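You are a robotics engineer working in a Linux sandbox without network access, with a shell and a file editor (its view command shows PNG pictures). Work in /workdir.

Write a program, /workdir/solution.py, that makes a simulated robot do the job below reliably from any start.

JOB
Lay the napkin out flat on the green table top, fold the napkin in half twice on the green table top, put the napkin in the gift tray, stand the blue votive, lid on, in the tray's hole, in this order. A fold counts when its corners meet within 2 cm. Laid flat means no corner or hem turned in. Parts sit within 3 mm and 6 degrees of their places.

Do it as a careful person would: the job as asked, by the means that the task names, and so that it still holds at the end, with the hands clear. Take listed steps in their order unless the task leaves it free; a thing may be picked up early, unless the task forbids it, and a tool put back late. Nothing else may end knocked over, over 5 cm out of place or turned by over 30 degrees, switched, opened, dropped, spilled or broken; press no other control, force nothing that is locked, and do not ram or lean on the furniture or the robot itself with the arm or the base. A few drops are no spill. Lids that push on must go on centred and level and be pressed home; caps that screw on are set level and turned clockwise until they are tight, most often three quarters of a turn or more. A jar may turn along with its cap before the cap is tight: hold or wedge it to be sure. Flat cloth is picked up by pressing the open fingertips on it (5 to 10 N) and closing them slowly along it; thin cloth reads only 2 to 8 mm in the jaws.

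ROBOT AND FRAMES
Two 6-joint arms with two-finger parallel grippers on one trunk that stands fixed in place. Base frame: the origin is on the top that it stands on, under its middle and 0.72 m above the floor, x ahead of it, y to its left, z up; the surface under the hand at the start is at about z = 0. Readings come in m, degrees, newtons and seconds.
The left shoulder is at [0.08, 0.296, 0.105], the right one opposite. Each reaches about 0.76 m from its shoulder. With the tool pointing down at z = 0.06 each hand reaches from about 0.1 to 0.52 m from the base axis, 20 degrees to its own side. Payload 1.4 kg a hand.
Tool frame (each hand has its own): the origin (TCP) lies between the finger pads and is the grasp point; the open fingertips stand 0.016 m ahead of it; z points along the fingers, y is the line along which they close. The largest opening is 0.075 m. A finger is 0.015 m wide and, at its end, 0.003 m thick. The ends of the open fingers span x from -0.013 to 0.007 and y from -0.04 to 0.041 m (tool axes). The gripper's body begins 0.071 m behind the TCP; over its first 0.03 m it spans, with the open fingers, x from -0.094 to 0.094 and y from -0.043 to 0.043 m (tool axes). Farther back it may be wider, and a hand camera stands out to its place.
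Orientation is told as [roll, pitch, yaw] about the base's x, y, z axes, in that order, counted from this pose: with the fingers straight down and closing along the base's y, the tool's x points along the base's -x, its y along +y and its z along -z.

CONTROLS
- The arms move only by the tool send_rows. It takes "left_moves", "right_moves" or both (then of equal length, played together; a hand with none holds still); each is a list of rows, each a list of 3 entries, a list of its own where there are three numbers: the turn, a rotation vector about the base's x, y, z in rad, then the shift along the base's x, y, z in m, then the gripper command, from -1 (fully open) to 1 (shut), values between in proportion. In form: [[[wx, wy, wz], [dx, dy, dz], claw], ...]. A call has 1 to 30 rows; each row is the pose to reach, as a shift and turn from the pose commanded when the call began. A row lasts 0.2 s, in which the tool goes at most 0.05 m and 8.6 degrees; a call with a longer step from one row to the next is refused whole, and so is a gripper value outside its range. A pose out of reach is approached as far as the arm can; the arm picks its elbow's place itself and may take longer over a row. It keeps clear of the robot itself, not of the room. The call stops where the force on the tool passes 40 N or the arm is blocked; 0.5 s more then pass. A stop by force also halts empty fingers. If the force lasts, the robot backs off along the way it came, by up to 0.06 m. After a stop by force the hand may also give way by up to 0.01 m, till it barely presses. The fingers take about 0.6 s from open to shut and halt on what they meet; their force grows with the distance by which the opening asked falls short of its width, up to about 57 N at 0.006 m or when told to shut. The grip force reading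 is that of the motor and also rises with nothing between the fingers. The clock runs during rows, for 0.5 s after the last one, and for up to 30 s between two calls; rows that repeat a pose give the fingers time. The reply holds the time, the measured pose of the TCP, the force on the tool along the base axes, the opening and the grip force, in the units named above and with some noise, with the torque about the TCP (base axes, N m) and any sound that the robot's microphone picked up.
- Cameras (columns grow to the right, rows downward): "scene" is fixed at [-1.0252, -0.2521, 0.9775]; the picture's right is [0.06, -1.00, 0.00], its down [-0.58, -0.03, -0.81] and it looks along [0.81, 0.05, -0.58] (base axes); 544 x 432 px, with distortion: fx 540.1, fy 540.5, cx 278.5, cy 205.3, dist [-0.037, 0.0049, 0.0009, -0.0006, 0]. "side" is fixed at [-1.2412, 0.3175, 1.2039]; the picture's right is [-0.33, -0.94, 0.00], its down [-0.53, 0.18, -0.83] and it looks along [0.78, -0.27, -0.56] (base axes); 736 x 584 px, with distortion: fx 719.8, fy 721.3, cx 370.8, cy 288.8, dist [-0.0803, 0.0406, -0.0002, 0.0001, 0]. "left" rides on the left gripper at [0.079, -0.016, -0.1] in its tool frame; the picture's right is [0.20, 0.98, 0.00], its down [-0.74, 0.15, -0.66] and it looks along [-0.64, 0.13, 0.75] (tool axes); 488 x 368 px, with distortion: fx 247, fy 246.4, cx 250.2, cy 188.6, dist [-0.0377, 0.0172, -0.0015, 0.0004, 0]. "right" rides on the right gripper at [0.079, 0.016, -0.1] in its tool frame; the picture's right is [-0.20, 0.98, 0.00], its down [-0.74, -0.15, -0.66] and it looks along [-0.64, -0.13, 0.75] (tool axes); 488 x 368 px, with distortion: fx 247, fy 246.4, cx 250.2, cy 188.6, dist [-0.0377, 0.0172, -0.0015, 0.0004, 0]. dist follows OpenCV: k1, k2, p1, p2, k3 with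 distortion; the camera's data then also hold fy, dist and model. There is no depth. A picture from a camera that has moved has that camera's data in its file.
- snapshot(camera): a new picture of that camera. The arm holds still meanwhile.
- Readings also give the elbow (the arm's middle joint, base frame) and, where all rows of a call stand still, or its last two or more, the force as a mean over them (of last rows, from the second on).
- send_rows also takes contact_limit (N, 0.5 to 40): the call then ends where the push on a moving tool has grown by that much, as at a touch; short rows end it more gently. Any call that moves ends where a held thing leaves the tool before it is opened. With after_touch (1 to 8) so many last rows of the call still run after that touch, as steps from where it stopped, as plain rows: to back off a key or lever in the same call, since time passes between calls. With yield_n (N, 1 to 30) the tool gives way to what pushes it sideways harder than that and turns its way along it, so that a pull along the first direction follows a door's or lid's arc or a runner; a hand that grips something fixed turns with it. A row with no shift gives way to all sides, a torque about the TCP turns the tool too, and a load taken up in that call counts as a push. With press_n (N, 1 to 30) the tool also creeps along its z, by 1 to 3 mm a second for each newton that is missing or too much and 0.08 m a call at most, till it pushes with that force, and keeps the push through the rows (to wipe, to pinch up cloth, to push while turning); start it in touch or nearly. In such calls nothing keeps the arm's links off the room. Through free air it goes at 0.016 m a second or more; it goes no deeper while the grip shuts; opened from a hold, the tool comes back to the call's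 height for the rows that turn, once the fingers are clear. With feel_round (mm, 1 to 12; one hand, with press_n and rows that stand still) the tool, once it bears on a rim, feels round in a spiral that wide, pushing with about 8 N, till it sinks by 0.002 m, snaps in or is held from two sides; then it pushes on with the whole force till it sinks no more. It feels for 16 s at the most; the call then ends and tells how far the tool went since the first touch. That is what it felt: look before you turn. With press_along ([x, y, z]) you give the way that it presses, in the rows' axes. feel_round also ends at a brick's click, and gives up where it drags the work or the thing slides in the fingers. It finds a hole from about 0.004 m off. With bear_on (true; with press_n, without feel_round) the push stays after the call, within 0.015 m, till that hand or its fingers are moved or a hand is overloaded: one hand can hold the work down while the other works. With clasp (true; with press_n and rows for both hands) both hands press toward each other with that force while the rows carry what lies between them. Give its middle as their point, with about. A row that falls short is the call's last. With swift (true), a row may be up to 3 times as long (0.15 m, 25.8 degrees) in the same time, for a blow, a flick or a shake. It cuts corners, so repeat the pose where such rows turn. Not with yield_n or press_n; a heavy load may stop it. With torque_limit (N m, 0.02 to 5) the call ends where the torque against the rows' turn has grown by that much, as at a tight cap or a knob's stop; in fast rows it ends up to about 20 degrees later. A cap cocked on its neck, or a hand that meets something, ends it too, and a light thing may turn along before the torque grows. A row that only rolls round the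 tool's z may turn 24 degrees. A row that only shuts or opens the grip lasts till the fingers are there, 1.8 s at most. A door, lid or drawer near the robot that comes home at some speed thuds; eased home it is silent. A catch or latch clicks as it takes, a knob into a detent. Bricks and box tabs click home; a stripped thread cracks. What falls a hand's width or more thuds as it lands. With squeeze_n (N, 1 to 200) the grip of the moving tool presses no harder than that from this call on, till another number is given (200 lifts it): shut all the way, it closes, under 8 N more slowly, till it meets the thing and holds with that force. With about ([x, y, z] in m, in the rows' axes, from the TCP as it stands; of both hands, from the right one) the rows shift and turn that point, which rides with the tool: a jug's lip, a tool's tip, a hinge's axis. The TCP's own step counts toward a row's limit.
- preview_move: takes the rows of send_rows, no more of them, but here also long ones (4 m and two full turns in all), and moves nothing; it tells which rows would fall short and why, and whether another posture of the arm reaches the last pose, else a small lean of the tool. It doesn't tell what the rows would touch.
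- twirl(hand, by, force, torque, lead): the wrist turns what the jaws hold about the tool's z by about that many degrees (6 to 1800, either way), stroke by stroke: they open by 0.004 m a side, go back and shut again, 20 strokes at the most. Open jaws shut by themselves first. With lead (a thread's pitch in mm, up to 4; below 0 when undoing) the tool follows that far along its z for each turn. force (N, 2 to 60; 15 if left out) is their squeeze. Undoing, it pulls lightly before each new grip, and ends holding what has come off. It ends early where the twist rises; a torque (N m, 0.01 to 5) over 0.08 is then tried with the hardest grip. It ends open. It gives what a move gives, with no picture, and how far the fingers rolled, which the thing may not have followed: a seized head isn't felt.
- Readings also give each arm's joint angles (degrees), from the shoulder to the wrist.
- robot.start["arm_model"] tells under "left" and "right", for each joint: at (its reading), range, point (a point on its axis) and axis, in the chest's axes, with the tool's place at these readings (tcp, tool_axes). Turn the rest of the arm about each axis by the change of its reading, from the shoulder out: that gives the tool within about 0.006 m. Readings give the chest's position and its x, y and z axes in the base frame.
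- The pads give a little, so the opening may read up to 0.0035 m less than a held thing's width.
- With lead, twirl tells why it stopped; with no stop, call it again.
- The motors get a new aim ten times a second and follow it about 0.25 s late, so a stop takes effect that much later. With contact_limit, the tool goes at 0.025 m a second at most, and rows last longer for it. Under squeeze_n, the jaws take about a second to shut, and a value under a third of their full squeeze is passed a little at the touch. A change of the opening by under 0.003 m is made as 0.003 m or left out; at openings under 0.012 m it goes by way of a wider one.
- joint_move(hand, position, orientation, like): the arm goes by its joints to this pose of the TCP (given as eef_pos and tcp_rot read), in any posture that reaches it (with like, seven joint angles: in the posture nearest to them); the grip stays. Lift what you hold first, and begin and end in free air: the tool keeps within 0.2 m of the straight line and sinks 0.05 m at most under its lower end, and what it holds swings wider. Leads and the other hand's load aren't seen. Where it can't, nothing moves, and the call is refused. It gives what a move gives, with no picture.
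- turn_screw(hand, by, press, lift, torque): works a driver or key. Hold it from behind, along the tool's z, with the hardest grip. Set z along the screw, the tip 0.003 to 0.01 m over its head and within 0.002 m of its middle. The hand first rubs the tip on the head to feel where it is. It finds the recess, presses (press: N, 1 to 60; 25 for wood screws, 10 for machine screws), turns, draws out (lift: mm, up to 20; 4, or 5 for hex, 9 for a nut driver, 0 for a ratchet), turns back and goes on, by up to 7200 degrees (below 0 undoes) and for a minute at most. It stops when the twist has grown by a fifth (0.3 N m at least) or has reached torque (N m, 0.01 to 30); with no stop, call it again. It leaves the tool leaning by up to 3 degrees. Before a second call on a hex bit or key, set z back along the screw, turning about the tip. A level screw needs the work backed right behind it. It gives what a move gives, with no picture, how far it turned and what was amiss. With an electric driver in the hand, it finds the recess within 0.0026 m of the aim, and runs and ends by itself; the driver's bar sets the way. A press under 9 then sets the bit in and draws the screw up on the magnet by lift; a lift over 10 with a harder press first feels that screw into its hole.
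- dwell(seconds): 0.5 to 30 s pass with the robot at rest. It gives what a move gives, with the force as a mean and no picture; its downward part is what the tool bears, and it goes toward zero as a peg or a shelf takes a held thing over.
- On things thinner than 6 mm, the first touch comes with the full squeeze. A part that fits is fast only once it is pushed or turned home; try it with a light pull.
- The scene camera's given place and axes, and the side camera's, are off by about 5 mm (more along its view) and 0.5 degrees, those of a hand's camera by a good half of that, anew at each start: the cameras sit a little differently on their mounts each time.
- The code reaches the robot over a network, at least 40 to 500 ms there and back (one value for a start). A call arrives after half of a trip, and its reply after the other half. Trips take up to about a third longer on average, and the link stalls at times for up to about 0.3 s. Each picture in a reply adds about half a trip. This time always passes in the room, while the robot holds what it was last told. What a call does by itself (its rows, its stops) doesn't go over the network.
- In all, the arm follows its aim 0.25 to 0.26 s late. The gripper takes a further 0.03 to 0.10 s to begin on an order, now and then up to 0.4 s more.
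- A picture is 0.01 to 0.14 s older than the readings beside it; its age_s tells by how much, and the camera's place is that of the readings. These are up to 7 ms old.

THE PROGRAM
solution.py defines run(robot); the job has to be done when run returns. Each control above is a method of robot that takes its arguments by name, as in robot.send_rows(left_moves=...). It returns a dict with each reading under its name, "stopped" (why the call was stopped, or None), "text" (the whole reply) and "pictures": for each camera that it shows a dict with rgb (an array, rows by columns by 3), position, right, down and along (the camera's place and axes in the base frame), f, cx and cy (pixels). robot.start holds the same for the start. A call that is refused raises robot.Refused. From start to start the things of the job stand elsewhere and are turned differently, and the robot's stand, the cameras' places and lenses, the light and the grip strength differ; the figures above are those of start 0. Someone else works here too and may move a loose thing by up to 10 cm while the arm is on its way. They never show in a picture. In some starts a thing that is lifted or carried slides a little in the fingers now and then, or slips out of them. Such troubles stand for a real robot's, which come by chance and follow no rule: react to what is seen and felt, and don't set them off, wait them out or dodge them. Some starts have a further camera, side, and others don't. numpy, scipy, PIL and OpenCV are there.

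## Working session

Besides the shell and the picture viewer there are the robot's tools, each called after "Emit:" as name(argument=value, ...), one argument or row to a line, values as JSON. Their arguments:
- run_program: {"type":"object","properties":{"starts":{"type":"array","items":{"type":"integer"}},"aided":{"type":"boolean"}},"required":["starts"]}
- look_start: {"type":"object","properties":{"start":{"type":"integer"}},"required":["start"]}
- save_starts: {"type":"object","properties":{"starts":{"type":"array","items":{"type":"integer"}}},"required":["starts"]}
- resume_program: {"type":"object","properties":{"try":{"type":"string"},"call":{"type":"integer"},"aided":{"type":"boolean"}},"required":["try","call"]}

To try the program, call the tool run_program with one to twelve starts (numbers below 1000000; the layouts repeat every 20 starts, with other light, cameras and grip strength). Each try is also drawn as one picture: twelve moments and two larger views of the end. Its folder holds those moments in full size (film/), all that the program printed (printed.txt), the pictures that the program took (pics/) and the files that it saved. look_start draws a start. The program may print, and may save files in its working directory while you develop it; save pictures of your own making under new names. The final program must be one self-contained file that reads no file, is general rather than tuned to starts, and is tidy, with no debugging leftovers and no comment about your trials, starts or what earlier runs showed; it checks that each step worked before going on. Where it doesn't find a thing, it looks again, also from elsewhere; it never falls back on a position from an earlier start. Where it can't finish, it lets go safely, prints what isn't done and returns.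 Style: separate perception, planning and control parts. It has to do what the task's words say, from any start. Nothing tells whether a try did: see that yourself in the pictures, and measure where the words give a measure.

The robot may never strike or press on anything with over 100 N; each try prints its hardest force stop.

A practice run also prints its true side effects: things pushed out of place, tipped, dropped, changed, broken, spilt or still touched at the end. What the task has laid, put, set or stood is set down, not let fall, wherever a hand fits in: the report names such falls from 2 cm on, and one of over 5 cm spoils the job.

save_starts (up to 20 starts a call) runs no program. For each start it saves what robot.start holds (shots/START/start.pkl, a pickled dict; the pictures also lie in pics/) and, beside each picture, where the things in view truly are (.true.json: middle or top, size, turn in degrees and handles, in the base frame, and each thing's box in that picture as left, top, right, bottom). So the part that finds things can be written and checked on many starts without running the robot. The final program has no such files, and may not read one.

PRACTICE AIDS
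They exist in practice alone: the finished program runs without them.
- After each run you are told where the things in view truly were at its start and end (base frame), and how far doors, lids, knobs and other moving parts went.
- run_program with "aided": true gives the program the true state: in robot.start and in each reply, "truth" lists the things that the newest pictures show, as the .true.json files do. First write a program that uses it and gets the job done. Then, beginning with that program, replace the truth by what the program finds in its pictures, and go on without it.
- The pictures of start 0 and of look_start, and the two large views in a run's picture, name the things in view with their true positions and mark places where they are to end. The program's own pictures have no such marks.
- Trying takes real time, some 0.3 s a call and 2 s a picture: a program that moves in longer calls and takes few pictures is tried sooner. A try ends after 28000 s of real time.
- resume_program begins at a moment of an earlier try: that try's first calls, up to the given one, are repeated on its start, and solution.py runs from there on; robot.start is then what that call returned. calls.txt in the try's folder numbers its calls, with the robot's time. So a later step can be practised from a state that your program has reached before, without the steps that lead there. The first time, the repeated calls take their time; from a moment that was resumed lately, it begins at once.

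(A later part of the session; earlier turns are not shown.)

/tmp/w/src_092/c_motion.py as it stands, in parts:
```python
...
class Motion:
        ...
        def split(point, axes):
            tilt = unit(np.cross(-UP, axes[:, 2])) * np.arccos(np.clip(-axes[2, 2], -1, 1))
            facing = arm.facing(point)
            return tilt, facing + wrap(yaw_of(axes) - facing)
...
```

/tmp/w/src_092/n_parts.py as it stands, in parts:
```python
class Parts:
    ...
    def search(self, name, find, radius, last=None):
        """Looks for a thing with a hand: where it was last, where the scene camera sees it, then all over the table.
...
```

```bash
cd /workdir; for s in 160 163 165 166 167 169 170 171; do echo "== $s"; awk '/DONE 1/{f=1} f' runs/093_start$s/log.txt | cut -c1-230 | grep -v '^ *go\|^ *travel' | head -24; done
```

```text
== 160
DONE 1 t310 #129 0.93 gaps [298, 308] spread 437 [[360, 156, 7], [352, -152, 8], [54, -156, 10], [52, 150, 1]]
FOLD t310 #129
   down l miss [-0.7, 0.8, -1.2] lead [0, 1] tilt 0.2
   down r miss [-0.3, -0.0, -2.8] lead [-1, 0] tilt -0.0
   pinch l t324 #135 [206, 130] lean -7 yaw -91 tip [204, 129, 3] 0.0021 tilt 0.3 OK
   pinch r t324 #135 [203, -140] lean -7 yaw 89 tip [201, -139, 3] 0.0018 tilt 0.5 OK
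 fold done True t332 #139
SURVEY s9 t343 #146 views 4 area 0.52 [156, 315, 158, 313] 0.49 0.85W1:- 0.74W0:0 0.72O1:1 0.28O0:-
    true [[288, 161, 12], [284, -148, 7], [271, -154, 1], [288, 157, 7]] [309, 16, 312, 6] 315
NEAT True
DONE 2 t343 #146 0.49 gaps [14, 4] spread 315 [[288, 161, 12], [284, -148, 7], [271, -154, 1], [288, 157, 7]]
FOLD t343 #146
   snap r [ 0. -0.]
   down r miss [-0.5, -0.3, -1.1] lead [0, 0] tilt -0.0
   pinch r t362 #152 [262, 3] lean -4 yaw -2 tip [261, 3, 2] 0.003 tilt 0.2 OK
   snap l [-0.  -2.5]
   down l miss [-0.5, 0.3, -2.0] lead [0, -1] tilt 0.5
   pinch l t379 #158 [146, 4] lean 0 yaw 178 tip [149, 3, 2] 0.0033 tilt 0.9 OK
 fold done True t389 #162
SURVEY s10 t392 #165 views 2 area 0.27 [150, 157, 162, 156] 0.25 0.94O1:- 0.80O0:- 0.72W0:0 0.04O1:2
    true [[287, 27, 14], [277, 30, 4], [270, 40, 12], [284, 28, 13]] [14, 15, 18, 3] 21
NEAT True
DONE 3 t392 #165 0.25 gaps [12, 3] spread 21 [[287, 27, 14], [277, 30, 4], [270, 40, 12], [284, 28, 13]]
   found tray t399 #168 [212, -670, -2] tip [171, -693, 262] 0.0747 lid [8, -628, 15] 0 dle [38, -537, 27] 0
== 163
DONE 1 t433 #189 0.95 gaps [300, 311] spread 441 [[360, 165, 4], [367, -135, 1], [66, -164, 1], [50, 147, 1]]
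FOLD t433 #189
   down l miss [0.6, 0.3, -0.5] lead [2, -2] tilt 0.2
   down r miss [-0.5, -0.3, 0.7] lead [0, 0] tilt -0.2
   pinch l t445 #195 [210, 136] lean -7 yaw -88 tip [209, 135, 3] 0.0016 tilt -0.5 OK
   pinch r t445 #195 [219, -135] lean -7 yaw 92 tip [218, -134, 3] 0.0016 tilt 0.2 OK
 fold done True t453 #199
SURVEY s14 t462 #204 views 3 area 0.52 [153, 311, 159, 316] 0.49 0.95O0:- 0.91W1:- 0.91W0:0 0.74O1:2
    true [[285, 162, 6], [277, -145, 3], [287, -152, 1], [282, 161, 5]] [307, 12, 313, 3] 314
NEAT True
DONE 2 t462 #204 0.49 gaps [12, 3] spread 314 [[285, 162, 6], [277, -145, 3], [287, -152, 1], [282, 161, 5]]
FOLD t462 #204
   snap r [-0.  4.]
   down r miss [-0.1, 0.3, -0.7] lead [1, 0] tilt -0.2
   pinch r t476 #210 [261, 3] lean -4 yaw -1 tip [261, 4, 3] 0.0024 tilt 0.5 OK
   snap l [ 0.  -0.5]
   down l miss [-0.3, -0.5, -0.8] lead [1, -2] tilt -0.1
   pinch l t487 #216 [146, 2] lean 0 yaw 179 tip [150, 1, 3] 0.0022 tilt 0.3 OK
 fold done True t496 #220
SURVEY s15 t501 #223 views 2 area 0.27 [151, 163, 164, 159] 0.26 0.99O1:- 0.60O0:- 0.53W0:2
    true [[274, 29, 16], [273, 21, 8], [280, 35, 11], [271, 30, 14]] [11, 16, 11, 4] 16
NEAT True
DONE 3 t501 #223 0.26 gaps [8, 10] spread 16 [[274, 29, 16], [273, 21, 8], [280, 35, 11], [271, 30, 14]]
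END 3 t501 #223
== 165
DONE 1 t326 #128 0.97 gaps [296, 311] spread 437 [[365, -172, 1], [370, 124, 8], [65, 146, 1], [59, -165, 1]]
FOLD t326 #128
   down l miss [0.3, 0.1, -1.2] lead [0, -3] tilt 0.2
   down r miss [-0.1, 0.4, -2.0] lead [1, 0] tilt 0.1
   pinch l t341 #134 [223, 120] lean -7 yaw -91 tip [222, 118, 2] 0.0015 tilt 0.1 OK
   pinch r t341 #134 [218, -152] lean -7 yaw 89 tip [217, -150, 3] 0.0015 tilt -0.1 OK
 fold done True t351 #138
SURVEY s9 t360 #143 views 3 area 0.52 [155, 314, 155, 318] 0.5 0.99O1:- 0.87O0:2 0.77W0:- 0.07O0:3
    true [[274, -156, 1], [275, 142, 8], [286, 158, 4], [281, -152, 5]] [298, 20, 310, 9] 314
NEAT True
DONE 2 t360 #143 0.5 gaps [19, 8] spread 314 [[274, -156, 1], [275, 142, 8], [286, 158, 4], [281, -152, 5]]
FOLD t360 #143
   snap r [ 0. -6.]
   down r miss [0.1, -0.0, -2.1] lead [1, 0] tilt 0.3
   pinch r t379 #149 [259, -10] lean -4 yaw -3 tip [259, -9, 2] 0.0025 tilt 0.5 OK
   snap l [ 0.  -8.5]
   down l miss [-0.2, -0.0, -2.3] lead [0, -3] tilt 0.3
   pinch l t391 #155 [145, -7] lean 0 yaw 177 tip [148, -9, 2] 0.0022 tilt 0.8 OK
 fold done True t401 #159
SURVEY s10 t406 #162 views 2 area 0.28 [151, 170, 161, 171] 0.27 0.95W1:- 0.85O0:2 0.35O1:- 0.25O1:-
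    true [[275, 26, 3], [274, 21, 8], [282, 44, 4], [271, 30, 3]] [7, 25, 18, 6] 24
NEAT True
DONE 3 t406 #162 0.27 gaps [5, 18] spread 24 [[275, 26, 3], [274, 21, 8], [282, 44, 4], [271, 30, 3]]
   found tray t418 #166 [211, -675, 1] tip [146, -706, 256] 0.0747 lid [31, -639, 15] 0 dle [12, -487, 27] 0
== 166
DONE 1 t80 #38 0.95 gaps [305, 310] spread 443 [[367, 149, 8], [62, 146, 1], [53, -163, 1], [363, -158, 1]]
FOLD t80 #38
   snap l [ 4.5 -0.1]
   snap r [ 2. -0.]
   down l miss [0.3, -0.0, -1.8] lead [0, -5] tilt -0.2
   down r miss [0.2, 0.5, -1.2] lead [1, 1] tilt 0.1
   pinch l t92 #44 [216, 131] lean -7 yaw -91 tip [216, 130, 3] 0.0016 tilt -0.4 OK
   pinch r t92 #44 [208, -142] lean -7 yaw 89 tip [207, -140, 4] 0.0016 tilt 0.3 OK
   ! send_rows 99.5  ["left hand out of reach, approached as far as the arm can: row 2 (row 2: the arm would meet the robot's body; short by 0.013 m and 4.0 degrees)"]
 fold done True t100 #48
SURVEY s3 t108 #53 views 3 area 0.53 [155, 318, 160, 315] 0.5 0.92O0:- 0.88O1:- 0.84W1:0 0.60W0:2
    true [[282, 160, 11], [284, 155, 1], [289, -159, 2], [284, -152, 3]] [11, 314, 9, 312] 319
NEAT True
DONE 2 t108 #53 0.5 gaps [5, 9] spread 319 [[282, 160, 11], [284, 155, 1], [289, -159, 2], [284, -152, 3]]
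FOLD t108 #53
   down r miss [-0.1, -0.1, 1.1] lead [1, 1] tilt -0.1
   pinch r t129 #59 [262, -2] lean -4 yaw -1 tip [262, -2, 3] 0.0024 tilt 0.1 OK
   down l miss [0.2, 0.4, 1.0] lead [-1, 1] tilt 0.5
   pinch l t140 #65 [146, -1] lean 0 yaw 179 tip [148, 0, 5] 0.002 tilt 0.4 OK
 fold done True t149 #69
SURVEY s4 t157 #74 views 3 area 0.27 [153, 160, 172, 157] 0.27 0.89O1:- 0.68W0:- 0.60O0:- 0.59W0:- 0.37W1:2 0.11W1:3
    true [[266, 38, 13], [265, 41, 6], [276, 40, 1], [289, 8, 7]] [8, 12, 35, 38] 41
NEAT True
DONE 3 t157 #74 0.27 gaps [3, 35] spread 41 [[266, 38, 13], [265, 41, 6], [276, 40, 1], [289, 8, 7]]
== 167
DONE 1 t219 #95 0.96 gaps [309, 304] spread 439 [[31, 147, 2], [339, 175, 6], [369, -133, 4], [66, -157, 5]]
FOLD t219 #95
   snap l [-6.5 -0.4]
   snap r [0.5 0. ]
   down l miss [-0.3, 0.9, -1.9] lead [0, -3] tilt 0.5
   down r miss [0.1, -0.7, -0.9] lead [1, -1] tilt -0.1
   pinch l t232 #101 [185, 151] lean -7 yaw -86 tip [185, 150, 4] 0.0014 tilt 0.3 OK
   pinch r t232 #101 [213, -124] lean -7 yaw 94 tip [212, -124, 4] 0.0016 tilt 0.3 OK
   ! send_rows 239.8  ["left hand out of reach, approached as far as the arm can: row 2 (row 2: the arm would meet the robot's body; short by 0.006 m and 2.0 degrees)"]
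 fold done True t240 #105
SURVEY s7 t248 #110 views 3 area 0.54 [160, 316, 159, 323] 0.51 0.94O1:0 0.86O0:2 0.82W1:- 0.79W0:-
    true [[284, 154, 3], [281, 152, 8], [282, -159, 10], [274, -161, 1]] [6, 311, 12, 315] 315
NEAT True
DONE 2 t248 #110 0.51 gaps [4, 8] spread 315 [[284, 154, 3], [281, 152, 8], [282, -159, 10], [274, -161, 1]]
FOLD t248 #110
   down r miss [0.0, -0.6, 1.1] lead [1, -1] tilt -0.1
   ! send_rows 265.2 stopped in row 10 (right hand): the held thing left the tool; the commanded pose is now the measured one []
   pinch r t265 #116 [262, -3] lean -4 yaw -2 tip [261, -6, 4] 0.0097 tilt 0.2 OK
   down l miss [0.5, 0.0, 1.9] lead [2, -2] tilt 4.7
   pinch l t279 #123 [144, 2] lean 0 yaw 178 tip [149, -1, 6] 0.0022 tilt 5.4 OK
 fold done True t288 #127
SURVEY s8 t292 #130 views 2 area 0.29 [155, 158, 177, 164] 0.27 0.96O0:- 0.90O0:- 0.74W1:0 0.55O1:-
    true [[272, 27, 3], [259, 28, 6], [252, 25, 2], [244, 27, 3]] [13, 9, 8, 28] 28
NEAT False
== 169
DONE 1 t459 #202 0.94 gaps [306, 296] spread 434 [[374, -144, 11], [350, 148, 17], [44, 138, 1], [79, -170, 11]]
FOLD t459 #202
   down l miss [0.3, -0.8, 2.0] lead [-1, 1] tilt 0.0
   down r miss [0.3, -0.3, 1.5] lead [-2, 0] tilt -0.0
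   pinch l t472 #208 [200, 132] lean -7 yaw -85 tip [200, 130, 4] 0.0018 tilt -0.1 OK
   pinch r t472 #208 [224, -132] lean -7 yaw 95 tip [224, -132, 2] 0.0015 tilt 0.2 OK
 fold done True t480 #212
SURVEY s14 t487 #217 views 3 area 0.50 [151, 297, 158, 311] 0.48 0.98O1:- 0.79O0:2 0.76W0:- 0.35O1:0
    true [[275, -160, 5], [276, 131, 26], [287, 145, 8], [238, -147, 10]] [292, 25, 296, 40] 305
NEAT True
DONE 2 t487 #217 0.48 gaps [18, 39] spread 305 [[275, -160, 5], [276, 131, 26], [287, 145, 8], [238, -147, 10]]
FOLD t487 #217
   snap r [ 0.2 -5.5]
   down r miss [0.2, -0.8, -0.8] lead [-3, 1] tilt -0.1
   pinch r t504 #223 [260, -10] lean -4 yaw -1 tip [260, -11, 2] 0.0078 tilt 0.1 OK
   snap l [ 0.3 -7. ]
   down l miss [0.6, 0.5, -0.2] lead [0, 2] tilt 0.3
   pinch l t522 #230 [146, -9] lean 0 yaw 179 tip [149, -9, 5] 0.0018 tilt 0.6 OK
 fold done True t530 #234
SURVEY s15 t537 #239 views 3 area 0.27 [153, 169, 161, 151] 0.27 0.90W1:- 0.87O0:2 0.75W1:- 0.71O1:- 0.62O1:- 0.48W0:- 0.02W0:0
    true [[276, 22, 1], [259, 23, 29], [258, 53, 10], [258, 33, 5]] [33, 36, 21, 21] 36
NEAT True
DONE 3 t537 #239 0.27 gaps [17, 20] spread 36 [[276, 22, 1], [259, 23, 29], [258, 53, 10], [258, 33, 5]]
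END 3 t537 #239
== 170
DONE 1 t340 #150 0.95 gaps [287, 314] spread 430 [[26, -151, 1], [61, 146, 10], [347, 125, 1], [338, -183, 5]]
FOLD t340 #150
   down l miss [0.1, 0.1, -0.8] lead [-1, 0] tilt -0.2
   down r miss [-0.5, -0.0, 0.6] lead [-2, -1] tilt -0.0
   pinch l t350 #156 [202, 121] lean -7 yaw -94 tip [202, 119, 3] 0.0015 tilt -0.1 OK
   pinch r t350 #156 [184, -156] lean -7 yaw 86 tip [183, -154, 5] 0.0023 tilt 0.1 OK
 fold done True t358 #160
SURVEY s11 t366 #165 views 3 area 0.52 [159, 317, 156, 315] 0.5 0.97O1:- 0.82W1:3 0.71W0:- 0.45O0:- 0.34O0:1
    true [[284, -149, 1], [280, 160, 4], [271, 159, 2], [283, -149, 4]] [309, 9, 308, 3] 309
NEAT True
DONE 2 t366 #165 0.5 gaps [9, 1] spread 309 [[284, -149, 1], [280, 160, 4], [271, 159, 2], [283, -149, 4]]
FOLD t366 #165
   snap r [0. 1.]
   down r miss [0.7, 0.1, -0.5] lead [1, -1] tilt 0.1
   pinch r t380 #171 [261, 1] lean -4 yaw -2 tip [263, 4, 5] 0.0027 tilt 1.0 OK
   snap l [-0.1 -8.5]
   down l miss [0.1, 0.7, -1.0] lead [-1, 1] tilt -0.2
   pinch l t396 #177 [145, -4] lean 0 yaw 178 tip [146, -6, 4] 0.0084 tilt 0.4 OK
 fold done True t405 #181
SURVEY s12 t413 #186 views 3 area 0.27 [151, 165, 170, 158] 0.26 0.76W0:- 0.65W1:- 0.03W0:0
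    true [[271, 39, 1], [280, 26, 4], [275, 21, 3], [273, 27, 1]] [16, 7, 7, 12] 18
NEAT True
DONE 3 t413 #186 0.26 gaps [7, 12] spread 18 [[271, 39, 1], [280, 26, 4], [275, 21, 3], [273, 27, 1]]
   found tray t419 #189 [207, -670, 4] tip [205, -700, 255] 0.0745 lid [37, -628, 15] 0 dle [0, -494, 27] 0
== 171
DONE 1 t172 #66 0.94 gaps [294, 314] spread 439 [[352, 159, 17], [59, 136, 2], [63, -172, 1], [376, -147, 1]]
FOLD t172 #66
   snap l [2.5 0.2]
   snap r [-0.  0.]
   down l miss [-0.5, -1.4, -3.0] lead [1, -2] tilt 0.2
   down r miss [-0.6, 0.1, -0.9] lead [0, 2] tilt 0.4
   pinch l t188 #72 [206, 128] lean -7 yaw -86 tip [206, 125, 3] 0.0019 tilt -0.2 OK
   pinch r t188 #72 [220, -140] lean -7 yaw 94 tip [218, -139, 3] 0.0019 tilt 0.4 OK
 fold done True t198 #76
SURVEY s5 t208 #81 views 3 area 0.51 [158, 319, 152, 306] 0.49 0.90O1:- 0.87W1:0 0.52O0:- 0.36O0:- 0.34W0:2 0.10W1:0
    true [[246, 173, 23], [248, 171, 3], [281, -144, 1], [282, -132, 1]] [20, 317, 12, 308] 319
NEAT True
DONE 2 t208 #81 0.49 gaps [3, 12] spread 319 [[246, 173, 23], [248, 171, 3], [281, -144, 1], [282, -132, 1]]
FOLD t208 #81
   down r miss [0.4, -1.1, -1.6] lead [1, 0] tilt -0.1
   pinch r t224 #87 [244, 12] lean -4 yaw 3 tip [243, 11, 3] 0.0026 tilt 0.1 OK
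   down l miss [3.2, -5.3, 3.7] lead [1, -1] tilt 20.2
   EMPTY left tilt 21.5 [133, -1, 4] 0.0 [-1.7, 0.3, 8.7]
   pinch l t238 #93 [130, 7] lean 0 yaw -177 tip [133, -1, 4] 0.0 tilt 21.5 FAIL
 fold done False t243 #94
SURVEY s6 t257 #100 views 3 area 0.46 [158, 278, 152, 291] 0.45 0.96O1:- 0.73W1:0 0.40O0:- 0.24O0:2
    true [[257, 156, 23], [257, 156, 2], [295, -119, 1], [295, -107, 1]] [21, 278, 12, 267] 278
NEAT False
DONE 3 t257 #100 0.45 gaps [0, 12] spread 278 [[257, 156, 23], [257, 156, 2], [295, -119, 1], [295, -107, 1]]
```

```bash
cd /workdir; cat lib/exp.py; cat solution.py
```

```text
"""development wrappers: logging of every step"""
from dev import *
import dev
L,Rr=HANDS
class Spy:
    def __init__(s,rb): s.rb=rb;s.start=rb.start;s.Refused=rb.Refused;s.n=0
    def __getattr__(s,k):
        f=getattr(s.rb,k)
        def g(**o):
            r=f(**o);s.n+=1
            st=r.get('stopped');short=[l for l in r.get('text','').split('\n') if 'short' in l or 'keep' in l or 'sound' in l.lower()]
            if (st and 'contact_limit' not in o) or short: log('   !',k,r.get('clock'),(st or '')[:160],[x[:200] for x in short])
            return r
        return g
def wrapm(obj,name,after,before=None):
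    f=getattr(obj,name)
    def g(*a,**k):
        if before:before(*a,**k)
        r=f(*a,**k)
        if after:after(r,*a,**k)
        return r
    setattr(obj,name,g)
def mm(x):return (1000*np.asarray(x)).round().astype(int).tolist()
def spread_of(P): return round(1000*cdist(P[:,:2],P[:,:2]).max())
def fold_gaps(P):
    d=np.linalg.norm(P[:,:2]-np.roll(P,-1,0)[:,:2],axis=1);return mm(d[::2] if d[::2].sum()<d[1::2].sum() else d[1::2])
def setup(robot,resume=None):
    st=robot.start;spy=Spy(robot);m=Motion(spy,MODEL)
    if st['clock']>0:
        K=pickle.load(open(f'/workdir/runs/{resume}/calib.pkl','rb'))
        for h in HANDS:
            o=m.reply[h+'_opening'];m.opening[h]=0 if o<.012 else o
        e=DevEyes.__new__(DevEyes);e.motion=m;e.shots=[];e.tag='';e.truth=st.get('truth');e.tints,room,e.calibration=K
        e.cameras=e.calibration.cameras;e.room=Room(room.table_back,[a.chain.foot for a in m.arms.values()])
        for h,a in e.calibration.arms.items():m.arms[h].offset,m.arms[h].base,m.arms[h].room=a.offset,a.base,e.room
        e.calibration.arms=m.arms
    else: e=DevEyes(m,st)
    J=Job(m,e);H=J.hands;P=J.parts;n=[0];clock=lambda:f"t{m.reply['clock']:.0f} #{spy.n}";K={};J.K=K;J.clock=clock
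    def tr(r,c):
        for t in e.truth or []:
            if 'centre' in t:K[t['name'][-3:]]=t
    wrapm(e,'picture',tr)
    def pre(*a,**k): e.tag=f's{n[0]}';n[0]+=1
    def sv(M,*a,**k):
        pickle.dump((e.tints,e.room,e.calibration),open('calib.pkl','wb'));T=K.get('kin');cs=M.corners();out=[]
        for c in cs:
            t='-'
            if T:
                Q=np.array(T['own_corners']);G=c.eye+(Q-c.eye)*((c.eye[2]-.001)/(c.eye[2]-Q[:,2:]));d=np.linalg.norm(G[:,:2]-c.point,axis=1)
                if d.min()<.012:t=int(d.argmin())
            if c.score>.2 or t!='-':out.append(f"{c.score:.2f}{'W' if c.hem else 'O'}{c.hemmed_side}:{t}")
        box=M.quadrangle()
        log('SURVEY',e.tag,clock(),'views',len(M.views),'area %.2f'%(M.area/SIDE**2),mm(np.linalg.norm(box-np.roll(box,-1,0),axis=1)),T and T['lies_open'],*out)
        if T:Q=np.array(T['own_corners']);log('    true',mm(Q),mm(np.linalg.norm(Q-np.roll(Q,-1,0),axis=1)),spread_of(Q))
        e.tag='close'
    wrapm(J,'survey',sv,pre)
    def pl(r,ps,*a):
        for h,p in ps.items():log('   pinch',h[0],clock(),mm(p.place),'lean %.0f yaw %.0f'%(np.degrees(np.arcsin(p.axes[2,0])),np.degrees(yaw_of(p.axes))),'tip',mm(m.tip(h)[0]),m.reply[h+'_opening'],'tilt',tilt(h),'OK' if r else 'FAIL')
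    wrapm(H,'pinch',lambda r,ps,*a,**k:pl(r,ps))
    def tilt(h):return round(float(np.degrees(np.arcsin(m.tip(h)[1][2,1]))),1)
    def td(r,ps):
        for h,p in ps.items():log('   down',h[0],'miss',(1000*(m.tip(h)[0]-tip_over(p.place,.006,p.axes))).round(1).tolist(),'lead',mm(m.aim(h)[0]-tip_over(p.place,.006,p.axes))[:2],'tilt',tilt(h))
    wrapm(H,'touch_down',td)
    def la0(h,p,*a):p.was=p.place.copy()
    wrapm(H,'look_again',lambda r,h,p,*a:(r or log('   moved',h),p.stripes is None or log('   snap',h[0],(1000*(p.place-p.was)).round(1))),la0);wrapm(H,'hover',lambda r,ps:r or log('   no hover'))
    def sp(s,*a):
        log('SPREAD',''.join('C' if x.corner else 'p' for x in s.holds),'promise %.2f whole %d trail %.0f cost %.2f'%(s.promise,s.whole,s.lay.trail+s.lay.turned,s.carry.cost),
            [mm(x.point) for x in s.holds],'askew',[round(np.degrees(wrap(yaw_of(s.carry.take[h].axes)+np.pi/2-x.line,np.pi))) for h,x in zip(s.lay.hands,s.holds)])
    wrapm(H,'spread',lambda r,*a:r or log(' spread FAILED',clock()),sp)
    def top(r,stages,**k):
        if k.get('rest')==5 and J.diagnose:
            e.tag='hang'+str(n[0]-1);e.picture('scene');e.tag='close';T=K.get('kin');T and log('   hang',mm(T['own_corners']),'gap',mm(H.gap()),m.reply['left_opening'],m.reply['right_opening'])
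    J.diagnose=True;wrapm(H,'through',top)
    def pr(r,moves,force,**k):
        for h in moves:
            if 'squeeze_n' in k and not H.holds_cloth(h):
                log('   EMPTY',h,'tilt',tilt(h),mm(m.tip(h)[0]),m.reply[h+'_opening'],m.reply[h+'_force'])
                if J.diagnose:e.tag='empty';e.picture(h);e.tag='close'
    wrapm(H,'press',pr)
    wrapm(H,'gather',lambda r,g,*a:log('GATHER',g.hand,mm(g.start.place),mm(g.shift),clock()))
    wrapm(H,'wipe',lambda r,w,*a:log('WIPE',w.hand,mm(w.start.place),mm(w.stroke),'lean %.0f'%np.degrees(np.arcsin(w.start.axes[2,0])),clock()))
    wrapm(J,'smooth',None,lambda M,f:f and log('FLAWS',[(mm(x.vertex),mm(x.depth)) for x in f]))
    wrapm(H,'streak',lambda r,*a:log(' streak done',r,clock()),lambda h,*a:log('STREAK',h))
    wrapm(H,'fold',lambda r,*a:log(' fold done',r,clock()),lambda *a:log('FOLD',clock()))
    wrapm(H,'deliver',lambda r,*a:log(' deliver done',r,clock()),lambda *a:log('DELIVER',clock()))
    wrapm(H,'through',lambda r,st,**k:r or 'contact_limit' in k or log('   through failed',m.reply['left_opening'],m.reply['right_opening'],mm(m.tip(L)[0]),mm(m.tip(Rr)[0])))
    def gl(r,goals,*a,**k):
        if r and 'contact_limit' not in k:log('   go:',r[:60],{h[0]:mm(m.aim(h)[0]) for h in goals})
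        if k.get('contact_limit')==7:log('   stretch',bool(r),mm(m.tip(L)[0]-m.tip(Rr)[0]),m.reply['left_force'],m.reply['right_force'])
    wrapm(m,'go',gl);wrapm(m,'travel',lambda r,h,*a,**k:r and log('   travel:',list(h),r[:60]))
    def st(tag,r=None):log('  ',tag,clock(),r,'tip',mm(m.tip(Rr)[0]),m.reply['right_opening'],*[f"{k} {mm(K[k]['centre'])} {K[k]['tilt']}" for k in('lid','dle') if k in K])
    wrapm(P,'search',lambda r,name,*a:st('found '+name,mm(r[0].place)),lambda name,*a:setattr(e,'tag','find'+name[0]))
    wrapm(P,'take',lambda r,*a:st('took',r and mm(r.place)),lambda *a:setattr(e,'tag','take'))
    wrapm(P,'carry',lambda r,*a:r or st('carry failed'))
    wrapm(P,'lower',lambda r,*a:st('lowered',(mm(r[0].place),None if r[1] is None else mm(r[1]))),lambda *a:setattr(e,'tag','lower'))
    wrapm(P,'seat',lambda r,h,held,place,*a:st('seated',(r,mm(P.height(h,held)-place[2]))),lambda *a:setattr(e,'tag','seat'))
    wrapm(P,'set_back',lambda r,*a:st('set back'))
    def dn(r,count):
        T=K.get('kin');Q=T and np.array(T['own_corners'])
        log('DONE',count,clock(),*([T['lies_open'],'gaps',fold_gaps(Q),'spread',spread_of(Q),mm(Q)] if T else []))
    wrapm(J,'done',dn)
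    def pit(r,*a):
        T=K.get('kin');log(' in tray',r,clock(),*([spread_of(np.array(T['own_corners'])),mm(T['own_corners'])] if T else []))
    wrapm(J,'put_in_tray',pit)
    return J
import sys; sys.path.insert(0,'/workdir/lib')
from x import *
import traceback
LIMIT=385
def run(robot):
    J=setup(robot);J.diagnose=False;m=J.motion
    def late(*a,**k):
        if m.reply['clock']>LIMIT:raise Unfinished('time')
    wrapm(J,'spread_out',None,late);fails=[0]
    def stuck(r,*a,**k):
        fails[0]=fails[0]+1 if r else 0
        if fails[0]>4:raise Unfinished('stuck')
    wrapm(m,'travel',stuck)
    try:
        M=J.lay_out(J.survey_anew())
        for k,plan in enumerate((first_fold,second_fold)):
            for count in range(2):
                fold=plan(M,.006*count);M=J.survey(fold.region()) if J.hands.fold(fold,M) else J.survey_anew()
                if not M.lies_neat(k):break
            log('NEAT',M.lies_neat(k+1));J.done(k+2)
            if M.area>(.66,.36)[k]*SIDE**2:raise Unfinished('bad fold')
        if m.reply['clock']<LIMIT+110:J.put_in_tray(M)
    except Unfinished as e: log('UNFINISHED',e)
    except Exception: log(traceback.format_exc())
    log('END',J.steps_done,J.clock())
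```

```bash
cd /workdir; for s in 160 165 166 167 170; do echo "== $s"; awk '/DONE 3/{f=1} f' runs/093_start$s/log.txt | cut -c1-260; done; ls runs/093_start166 runs/093_start166/film; ls runs/093_start166/pics | tail -12
```

```text
== 160
DONE 3 t392 #165 0.25 gaps [12, 3] spread 21 [[287, 27, 14], [277, 30, 4], [270, 40, 12], [284, 28, 13]]
   found tray t399 #168 [212, -670, -2] tip [171, -693, 262] 0.0747 lid [8, -628, 15] 0 dle [38, -537, 27] 0
DELIVER t407 #171
   down r miss [-0.8, -1.3, -1.6] lead [0, 0] tilt -0.0
   pinch r t419 #176 [152, -88] lean 0 yaw -45 tip [161, -78, 3] 0.0018 tilt -2.2 OK
 deliver done True t434 #180
   found tray t444 #187 [210, -671, -4] tip [70, -570, 323] 0.075 lid [8, -628, 15] 0 dle [38, -537, 27] 0
 in tray True t444 #187 19 [[298, -633, 22], [309, -631, 42], [306, -616, 33], [302, -627, 26]]
END 3 t444 #187
== 165
DONE 3 t406 #162 0.27 gaps [5, 18] spread 24 [[275, 26, 3], [274, 21, 8], [282, 44, 4], [271, 30, 3]]
   found tray t418 #166 [211, -675, 1] tip [146, -706, 256] 0.0747 lid [31, -639, 15] 0 dle [12, -487, 27] 0
DELIVER t425 #168
   down r miss [-1.0, 0.3, -2.3] lead [2, 0] tilt -0.5
   pinch r t438 #173 [149, -88] lean 0 yaw -45 tip [157, -76, 3] 0.0019 tilt -2.4 OK
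 deliver done True t453 #177
   found tray t459 #179 [210, -675, 1] tip [95, -683, 265] 0.0741 lid [31, -639, 15] 0 dle [12, -487, 27] 0
 in tray True t459 #179 29 [[309, -644, 22], [291, -651, 13], [306, -626, 16], [309, -642, 20]]
END 3 t459 #179
== 166
DONE 3 t157 #74 0.27 gaps [3, 35] spread 41 [[266, 38, 13], [265, 41, 6], [276, 40, 1], [289, 8, 7]]
   found tray t163 #77 [207, -671, 1] tip [154, -698, 280] 0.0744 lid [14, -653, 15] 0 dle [27, -549, 27] 0
DELIVER t168 #79
   down r miss [0.5, 0.3, 2.3] lead [-1, 0] tilt 0.1
   pinch r t180 #84 [150, -91] lean 0 yaw -42 tip [157, -78, 4] 0.0016 tilt -1.8 OK
 deliver done True t194 #88
   found tray t204 #95 [207, -670, -5] tip [52, -571, 225] 0.0728 lid [14, -653, 15] 0 dle [27, -549, 27] 0
 in tray True t204 #95 31 [[294, -641, 13], [302, -632, 13], [308, -626, 36], [292, -652, 44]]
END 3 t204 #95
== 167
DONE 3 t292 #130 0.27 gaps [13, 8] spread 28 [[272, 27, 3], [259, 28, 6], [252, 25, 2], [244, 27, 3]]
Traceback (most recent call last):
  File "solution.py", line 22, in run
    if m.reply['clock']<LIMIT+110:J.put_in_tray(M)
                                  ~~~~~~~~~~~~~^^^
  File "/workdir/lib/exp.py", line 19, in g
    r=f(*a,**k)
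  File "/workdir/src/p_job.py", line 148, in put_in_tray
    self.find_tray()
    ~~~~~~~~~~~~~~^^
  File "/workdir/src/p_job.py", line 131, in find_tray
    self.tray, view = self.parts.search("tray", lambda view: view.tray(), 0.15, self.tray)
                      ~~~~~~~~~~~~~~~~~^^^^^^^^^^^^^^^^^^^^^^^^^^^^^^^^^^^^^^^^^^^^^^^^^^^
  File "/workdir/lib/exp.py", line 20, in g
    if after:after(r,*a,**k)
             ~~~~~^^^^^^^^^^
  File "/workdir/lib/exp.py", line 92, in <lambda>
    wrapm(P,'search',lambda r,name,*a:st('found '+name,mm(r[0].place)),lambda name,*a:setattr(e,'tag','find'+name[0]))
                                      ~~^^^^^^^^^^^^^^^^^^^^^^^^^^^^^^
  File "/workdir/lib/exp.py", line 91, in st
    def st(tag,r=None):log('  ',tag,clock(),r,'tip',mm(m.tip(Rr)[0]),m.reply['right_opening'],*[f"{k} {mm(K[k]['centre'])} {K[k]['tilt']}" for k in('lid','dle') if k in K])
                                                                                                                            ~~~~^^^^^^^^
KeyError: 'tilt'

END 3 t298 #133
== 170
DONE 3 t413 #186 0.26 gaps [7, 12] spread 18 [[271, 39, 1], [280, 26, 4], [275, 21, 3], [273, 27, 1]]
   found tray t419 #189 [207, -670, 4] tip [205, -700, 255] 0.0745 lid [37, -628, 15] 0 dle [0, -494, 27] 0
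DELIVER t426 #191
   down r miss [-0.5, 1.1, -0.5] lead [1, -2] tilt -0.2
   pinch r t438 #196 [154, -97] lean 0 yaw -43 tip [162, -85, 5] 0.0023 tilt -2.3 OK
 deliver done True t452 #200
   found tray t458 #202 [208, -669, 3] tip [121, -641, 339] 0.0745 lid [37, -628, 15] 0 dle [0, -494, 27] 0
 in tray True t458 #202 25 [[308, -625, 34], [304, -636, 28], [300, -649, 25], [313, -638, 36]]
END 3 t458 #202
runs/093_start166:
calib.pkl
calls.txt
film
film.png
log.txt
pics
printed.txt
shots.pkl
solution.py

runs/093_start166/film:
00_0s.png
01_13s.png
02_27s.png
03_51s.png
04_72s.png
05_92s.png
06_105s.png
07_129s.png
08_153s.png
09_174s.png
10_184s.png
11_204s.png
103_right.json
103_right.png
109_scene.json
109_scene.png
114_right.json
114_right.png
115_scene.json
115_scene.png
117_right.json
117_right.png
119_right.json
119_right.png
```

```bash
cd /workdir; cat lib/hv.py lib/sv.py; for s in 160 165 166 170; do ls runs/093_start$s/pics/*_right.png | tail -1; done; python3 - <<'E'
from PIL import Image
import glob
ims=[]
for s in (160,165,166,170):
    fs=sorted(glob.glob(f'/workdir/runs/093_start{s}/pics/*_right.png'),key=lambda p:int(p.split('/')[-1].split('_')[0]))
    ims.append(Image.open(fs[-1]).rotate(180).resize((732,552)))
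W=Image.new('RGB',(1464,1104))
for i,im in enumerate(ims):W.paste(im,((i%2)*732,(i//2)*552))
W.save('/workdir/view/a.png')
E
```

```text
import sys; sys.path.insert(0,'/workdir/lib')
from dev import *
# usage: hv.py cols scale run[:tagprefix] ...   crops of hand pictures round the fingertips
cols,sc=int(sys.argv[1]),float(sys.argv[2]);ims=[]
for a in sys.argv[3:]:
    r,_,sel=a.partition(':')
    for s in load_shots(r):
        if s['cam'] in HANDS and s['tag'].startswith(tuple(sel.split(','))):
            im=cv2.getRectSubPix(s['pic']['rgb'],(220,170),(250.,190.));im=cv2.resize(im,None,fx=sc,fy=sc,interpolation=cv2.INTER_CUBIC)
            T=truth_of(s);v=view_of(s)
            for i,p in enumerate(T['own_corners'] if T else []):
                u=((v.project(np.array(p))-[140.5,105.5])*sc)
                if np.all(np.abs(u)<2000):cv2.circle(im,tuple(u.astype(int).tolist()),2,(0,0,255),-1)
            cv2.putText(im,f"{r[9:]} {s['tag']} {s['cam'][0]} t{s['state']['clock']:.0f}",(3,12),0,.45,(255,255,0),1);ims.append(im)
ims+=[0*ims[0]]*(-len(ims)%cols);cv2.imwrite('/workdir/view/b.png',np.vstack([np.hstack(ims[i:i+cols]) for i in range(0,len(ims),cols)])[...,::-1])
"""sv.py RUNPREFIX starts [cols] [scale] [first last]: sheet of the surveys as mosaics, with the holds chosen"""
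import sys,re;sys.path.insert(0,'/workdir/lib')
from cview import *
def mosaic(M):
    num=0;den=0
    for v in M.views:
        d=cv2.distanceTransform(v.seen.astype(np.uint8),cv2.DIST_L2,3)
        w=(np.minimum(d,25)/25)**3*(v.view.place[2]/np.linalg.norm(v.points-v.view.place,axis=-1))**4
        im=v.layer(v.view.rgb).astype(np.float32);t=v.table
        im=im*(150/np.median(im[t].mean(-1))) if t.sum()>100 else im
        num=num+im*w[...,None];den=den+w
    return np.clip(num/np.maximum(den,1e-9)[...,None],0,255).astype(np.uint8)
def draw_map(M,T=None,holds=(),sc=.8,box=[.0,.43,-.26,.26],corners=None):
    g=M.views[0];im=cv2.resize(mosaic(M),None,fx=sc,fy=sc,interpolation=cv2.INTER_AREA if sc<1 else cv2.INTER_CUBIC)
    im=np.ascontiguousarray(im.transpose(1,0,2)[::-1,::-1]);N=im.shape[0]
    def px(p): q=(np.asarray(p[:2])-g.origin)/g.CELL*sc;return (int(N-1-q[1]),int(N-1-q[0]))
    for c in M.corners() if corners is None else corners:
        if c.score<.2:continue
        col=(255,255,0) if c.score>.5 else (0,255,255)
        for k,s in enumerate(c.sides): cv2.line(im,px(c.point),px(c.point+s*.02),(0,0,0) if k==c.hemmed_side else col,1,cv2.LINE_AA)
        cv2.putText(im,f"{c.score:.2f}{'W' if c.hem else 'O'}"[1:],tuple(np.add(px(c.point-c.inward*.018),[-16,4]).tolist()),0,.4,col,1,cv2.LINE_AA)
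    if T:
        for k,p in enumerate(T['own_corners']):
            q=px(p);cv2.circle(im,q,2,(0,0,255),-1);cv2.putText(im,f'{k}',(q[0]+4,q[1]-3),0,.45,(0,0,255),1,cv2.LINE_AA)
    for p in holds:cv2.circle(im,px(p),8,(255,0,255),2,cv2.LINE_AA)
    a,b=px([box[1],box[3]]),px([box[0],box[2]]);return im[max(a[1],0):b[1],max(a[0],0):b[0]]
def surveys(run):
    S=load_shots(run);tags=[]
    for s in S:
        if s['tag'] not in tags and re.fullmatch(r's\d+',s['tag']):tags.append(s['tag'])
    for t in tags:
        ss=[s for s in S if s['tag']==t and s['cam']!='scene'];M=ClothMap([.2,0],.36,FE.open_table)
        for s in ss:M.add(view_of(s))
        yield t,M,ss
if __name__=='__main__':
    run=sys.argv[1];ims=[];lab=[];a=sys.argv[3:];cols=int(a[0]) if a else 4;sc=float(a[1]) if len(a)>1 else .8
    for n in sys.argv[2].split(','):
        txt=open(f'/workdir/runs/{run}_start{n}/log.txt').read().split('SURVEY ')[1:];H={}
        for b in txt:
            m=re.search(r'(?:SPREAD|HOLDS).*?(\[\[.*?\]\])',b);H[b.split()[0]]=np.array(eval(m[1]))/1000 if m else ()
        for t,M,ss in surveys(f'{run}_start{n}'):
            if len(a)>3 and not int(a[2])<=int(t[1:])<=int(a[3]):continue
            T=truth_of(ss[-1]);ims.append(draw_map(M,T,H.get(t,()),sc));lab.append(f"{n} {t} {T['lies_open'] if T else ''}")
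    sheet(ims,'/workdir/view/a.png',cols,lab)
runs/093_start160/pics/221_right.png
runs/093_start165/pics/215_right.png
runs/093_start166/pics/119_right.png
runs/093_start170/pics/240_right.png
```

View /workdir/view/a.png

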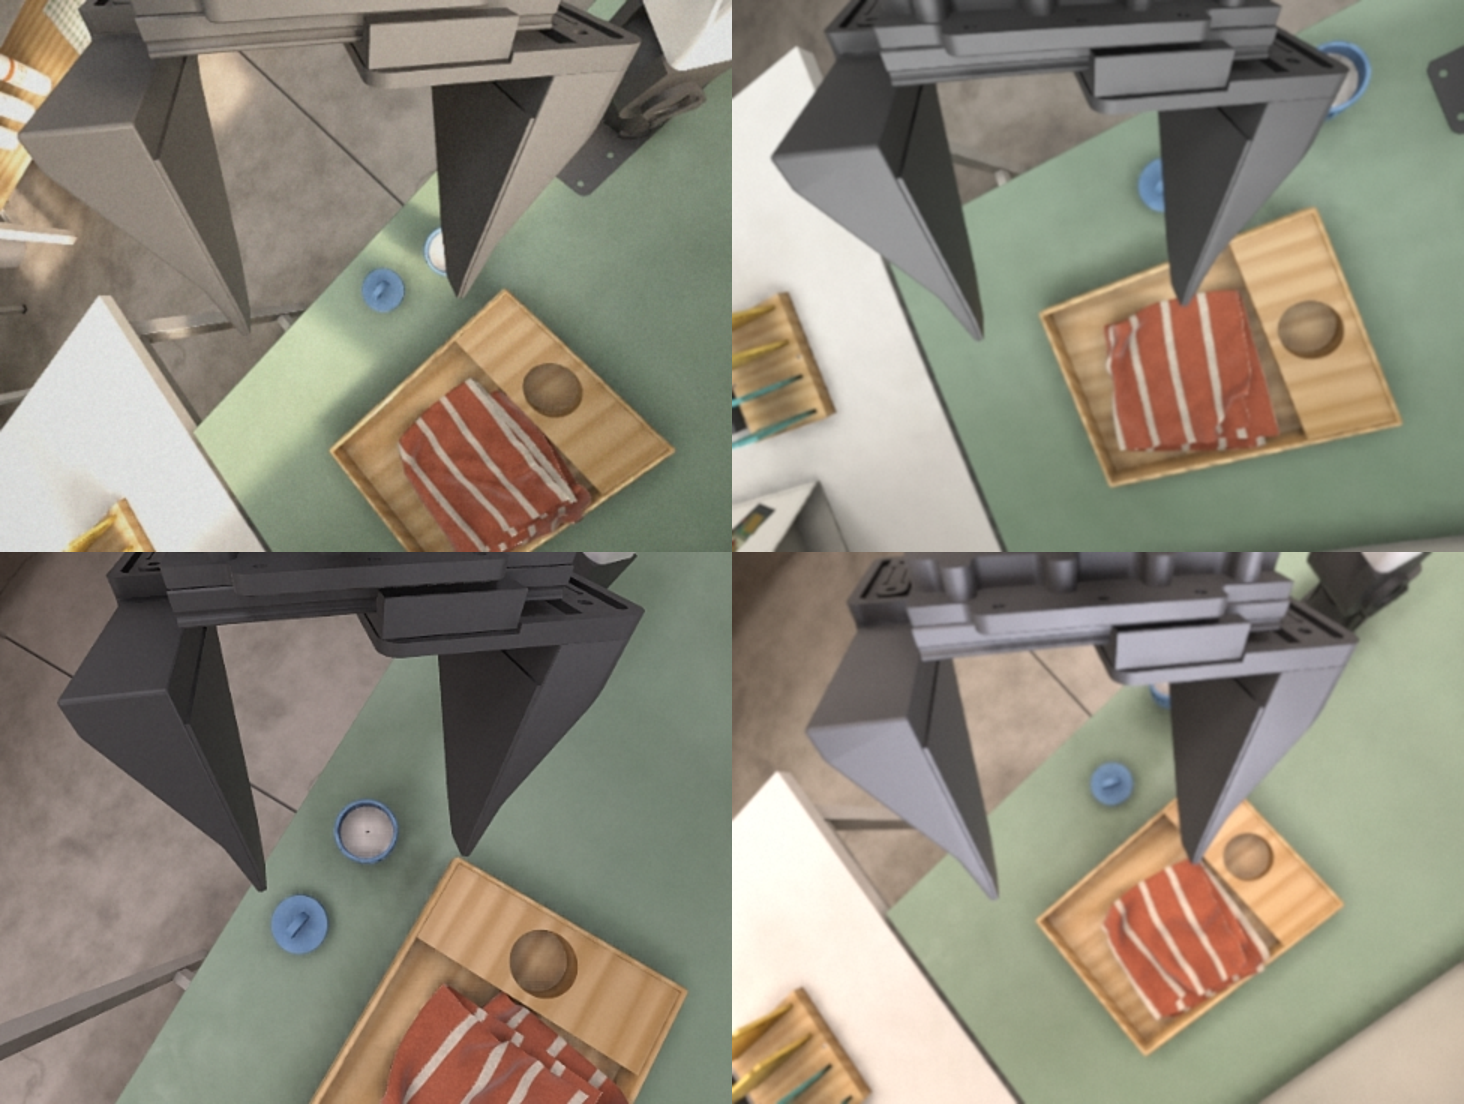

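```bash
cd /workdir; cat > /tmp/w/folds.py <<'E'
import sys,re,glob,numpy as np
from scipy.spatial.distance import cdist
def triples(pat):
    for d in sorted(glob.glob('/workdir/runs/*')):
        if not re.search(pat,d):continue
        try:t=open(d+'/log.txt').read()
        except:continue
        Q=None;seq=[];snaps=[];tag=None;cur=[];out=[]
        for l in t.split('\n'):
            if l.startswith('SURVEY'):tag=l.split()[1]
            if l.startswith('    true'):
                Q=np.array(eval(re.search(r'\[\[.*?\]\]',l)[0]),float)
                if cur and cur[-1][1] is None:cur[-1][1]=Q;cur[-1][3]=tag;out.append(cur[-1])
            if l.startswith('FOLD') and Q is not None:cur.append([Q,None,[],None,tag])
            if cur and cur[-1][1] is None and (l.startswith('   snap') or l.startswith('   pinch')):cur[-1][2].append(l)
        yield d.split('/')[-1],out
def ids(F):
    far=F[:,0]>F[:,0].mean();left=F[:,1]>F[:,1].mean()
    return [int(np.nonzero(a&b)[0][0]) for a,b in((~far,~left),(far,~left),(far,left),(~far,left))]  # B- T- T+ B+
if __name__=='__main__':
  for name,fs in triples(sys.argv[1]):
    I=None
    for A,B,ls,tag,tag0 in fs:
        f=lambda v:'(%3d,%3d)'%(v[0],v[1])
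        if cdist(A[:,:2],A[:,:2]).max()>400:
            I=ids(A);A=A[I];B=B[I]
            s=[np.linalg.norm(A[i,:2]-A[(i+1)%4,:2]) for i in range(4)]
            print('\n'+name.replace('_start',':'),'flat r/far/l/near %d %d %d %d z%d'%(*s,A[:,2].max()),'| strip T-B r',f(B[1]-B[0]),'l',f(B[2]-B[3]),'z%d'%B[:,2].max(),end=' ')
        elif I:
            B=B[I];c=B.mean(0)
            print('| fold2','S' if any('snap' in l for l in ls) else '-',*[f(b-c) for b in B],'%d'%cdist(B[:,:2],B[:,:2]).max(),[float(re.search(r'\] (0\.\d+) tilt',l)[1])*1000 for l in ls if 'pinch' in l],end='')
E
python3 /tmp/w/folds.py 'runs/0(7[5-9]|8|9)'; echo
```

```text
081:120 flat r/far/l/near 312 303 312 305 z3 | strip T-B r ( 71, 46) l ( -7, 35) z7 
081:120 flat r/far/l/near 312 304 301 309 z5 | strip T-B r ( -4, -9) l (-10,-12) z6 Traceback (most recent call last):
  File "/tmp/w/folds.py", line 31, in <module>
    print('| fold2','S' if any('snap' in l for l in ls) else '-',*[f(b-c) for b in B],'%d'%cdist(B[:,:2],B[:,:2]).max(),[float(re.search(r'\] (0\.\d+) tilt',l)[1])*1000 for l in ls if 'pinch' in l],end='')
                                                                                                                               ~~~~~~~~~~~~~~~~~~~~~~~~~~~~~~~~^^^
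TypeError: 'NoneType' object is not subscriptable
```

```bash
cd /workdir; sed -i "s/\[float(re.search(r'\\\\\] (0\\\\.\\\\d+) tilt',l)\[1\])\*1000 for l in ls if 'pinch' in l\]/[round(float(re.search(r' (0\\\\.\\\\d+) ',l)[1])*1000) for l in ls if 'pinch' in l]/" /tmp/w/folds.py; python3 /tmp/w/folds.py 'runs/0(7[5-9]|8|9)' 2>&1 | cut -c1-200; echo
```

```text
081:120 flat r/far/l/near 312 303 312 305 z3 | strip T-B r ( 71, 46) l ( -7, 35) z7 
081:120 flat r/far/l/near 312 304 301 309 z5 | strip T-B r ( -4, -9) l (-10,-12) z6 | fold2 - (-17,  0) ( 41, -6) ( 18,-24) (-41, 29) 90 [9, 2]
081:121 flat r/far/l/near 290 303 293 277 z1 | strip T-B r ( -5,-15) l (-24, -3) z12 | fold2 - (-10,  5) (-20,  6) (  8,-14) ( 23,  1) 44 [3, 2]
081:123 flat r/far/l/near 297 314 308 306 z3 | strip T-B r ( -3,  0) l ( -3,  5) z5 | fold2 - ( 10, -7) ( 13, -9) (-10,  3) (-13, 12) 34 [2, 2]
083:133 flat r/far/l/near 300 307 303 309 z2 | strip T-B r ( -1,  7) l ( -3,  1) z5 | fold2 S ( -8, 16) ( -3, -1) (  4, -4) (  7, -9) 30 [8, 2]
083:135 flat r/far/l/near 301 301 303 303 z10 | strip T-B r ( 16, 23) l (  1, 12) z8 | fold2 - (-20, 18) (  7,-27) ( 11,  9) (  2,  0) 53 [2, 2]
083:136 flat r/far/l/near 298 296 299 294 z13 | strip T-B r (-13, 16) l (-10,  8) z21 | fold2 - ( -7, 12) ( -4, -6) ( 10,-10) (  1,  4) 27 [2, 2]
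083:137 flat r/far/l/near 301 301 300 306 z25 | strip T-B r ( -1, -7) l (  1,-20) z28 | fold2 S ( -8, 14) (  7, -5) ( -1,-18) (  2,  9) 32 [2, 2]
087:140 flat r/far/l/near 303 303 313 312 z2 | strip T-B r ( -1, 14) l (  1,  1) z6 | fold2 - ( -6, 14) ( -7, -3) (  8, -7) (  4, -4) 25 [2, 2]
087:141 flat r/far/l/near 308 284 313 311 z5 | strip T-B r ( -2,  4) l (  2, -7) z2 | fold2 S ( -4,  4) ( -4,-20) (  5,  2) (  3, 13) 34 [3, 5]
087:143 flat r/far/l/near 304 309 309 304 z2 | strip T-B r (  4,-12) l ( -3, -6) z8 | fold2 S ( -9, -1) (  1,  0) (  2, -3) (  6,  6) 17 [2, 8]
093:160 flat r/far/l/near 298 308 308 306 z10 | strip T-B r ( 13,  6) l (  0,  4) z12 | fold2 S ( -9,  8) ( -2, -1) (  7, -4) (  4, -3) 21 [3, 3]
093:163 flat r/far/l/near 302 300 310 311 z4 | strip T-B r (-10,  7) l (  3,  1) z6 | fold2 S (  5,  6) ( -1, -7) (  0,  0) ( -3,  1) 15 [2, 2]
093:165 flat r/far/l/near 306 296 305 311 z8 | strip T-B r ( -7, -4) l (-11,-16) z8 | fold2 S ( -4,  0) (  0, -4) ( -1, -9) (  6, 13) 24 [2, 2]
093:166 flat r/far/l/near 310 307 305 309 z8 | strip T-B r ( -5,  7) l ( -2,  5) z11 | fold2 - (  2,  8) ( 15,-23) ( -8,  6) ( -9,  9) 40 [2, 2]
093:167 flat r/far/l/near 303 309 309 306 z6 | strip T-B r (  8,  2) l ( -3, -2) z10 | fold2 - (-12,  0) ( -4, -1) (  2,  1) ( 15,  0) 28 [10, 2]
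093:169 flat r/far/l/near 296 292 306 309 z17 | strip T-B r ( 37,-13) l (-11,-14) z26 | fold2 S ( -4,  0) ( 13,-10) ( -3, -9) ( -4, 20) 35 [8, 2]
093:170 flat r/far/l/near 313 308 286 299 z10 | strip T-B r ( -1,  0) l ( -9, -1) z4 | fold2 S ( -3, 10) ( -1, -1) (  0, -7) (  5, -2) 18 [3, 8]
093:171 flat r/far/l/near 313 306 293 308 z17 | strip T-B r (  1, 12) l ( -2,  2) z23 | fold2 - ( 19,-140) ( 19,-128) (-19,134) (-19,134) 277 [3, 0]
```

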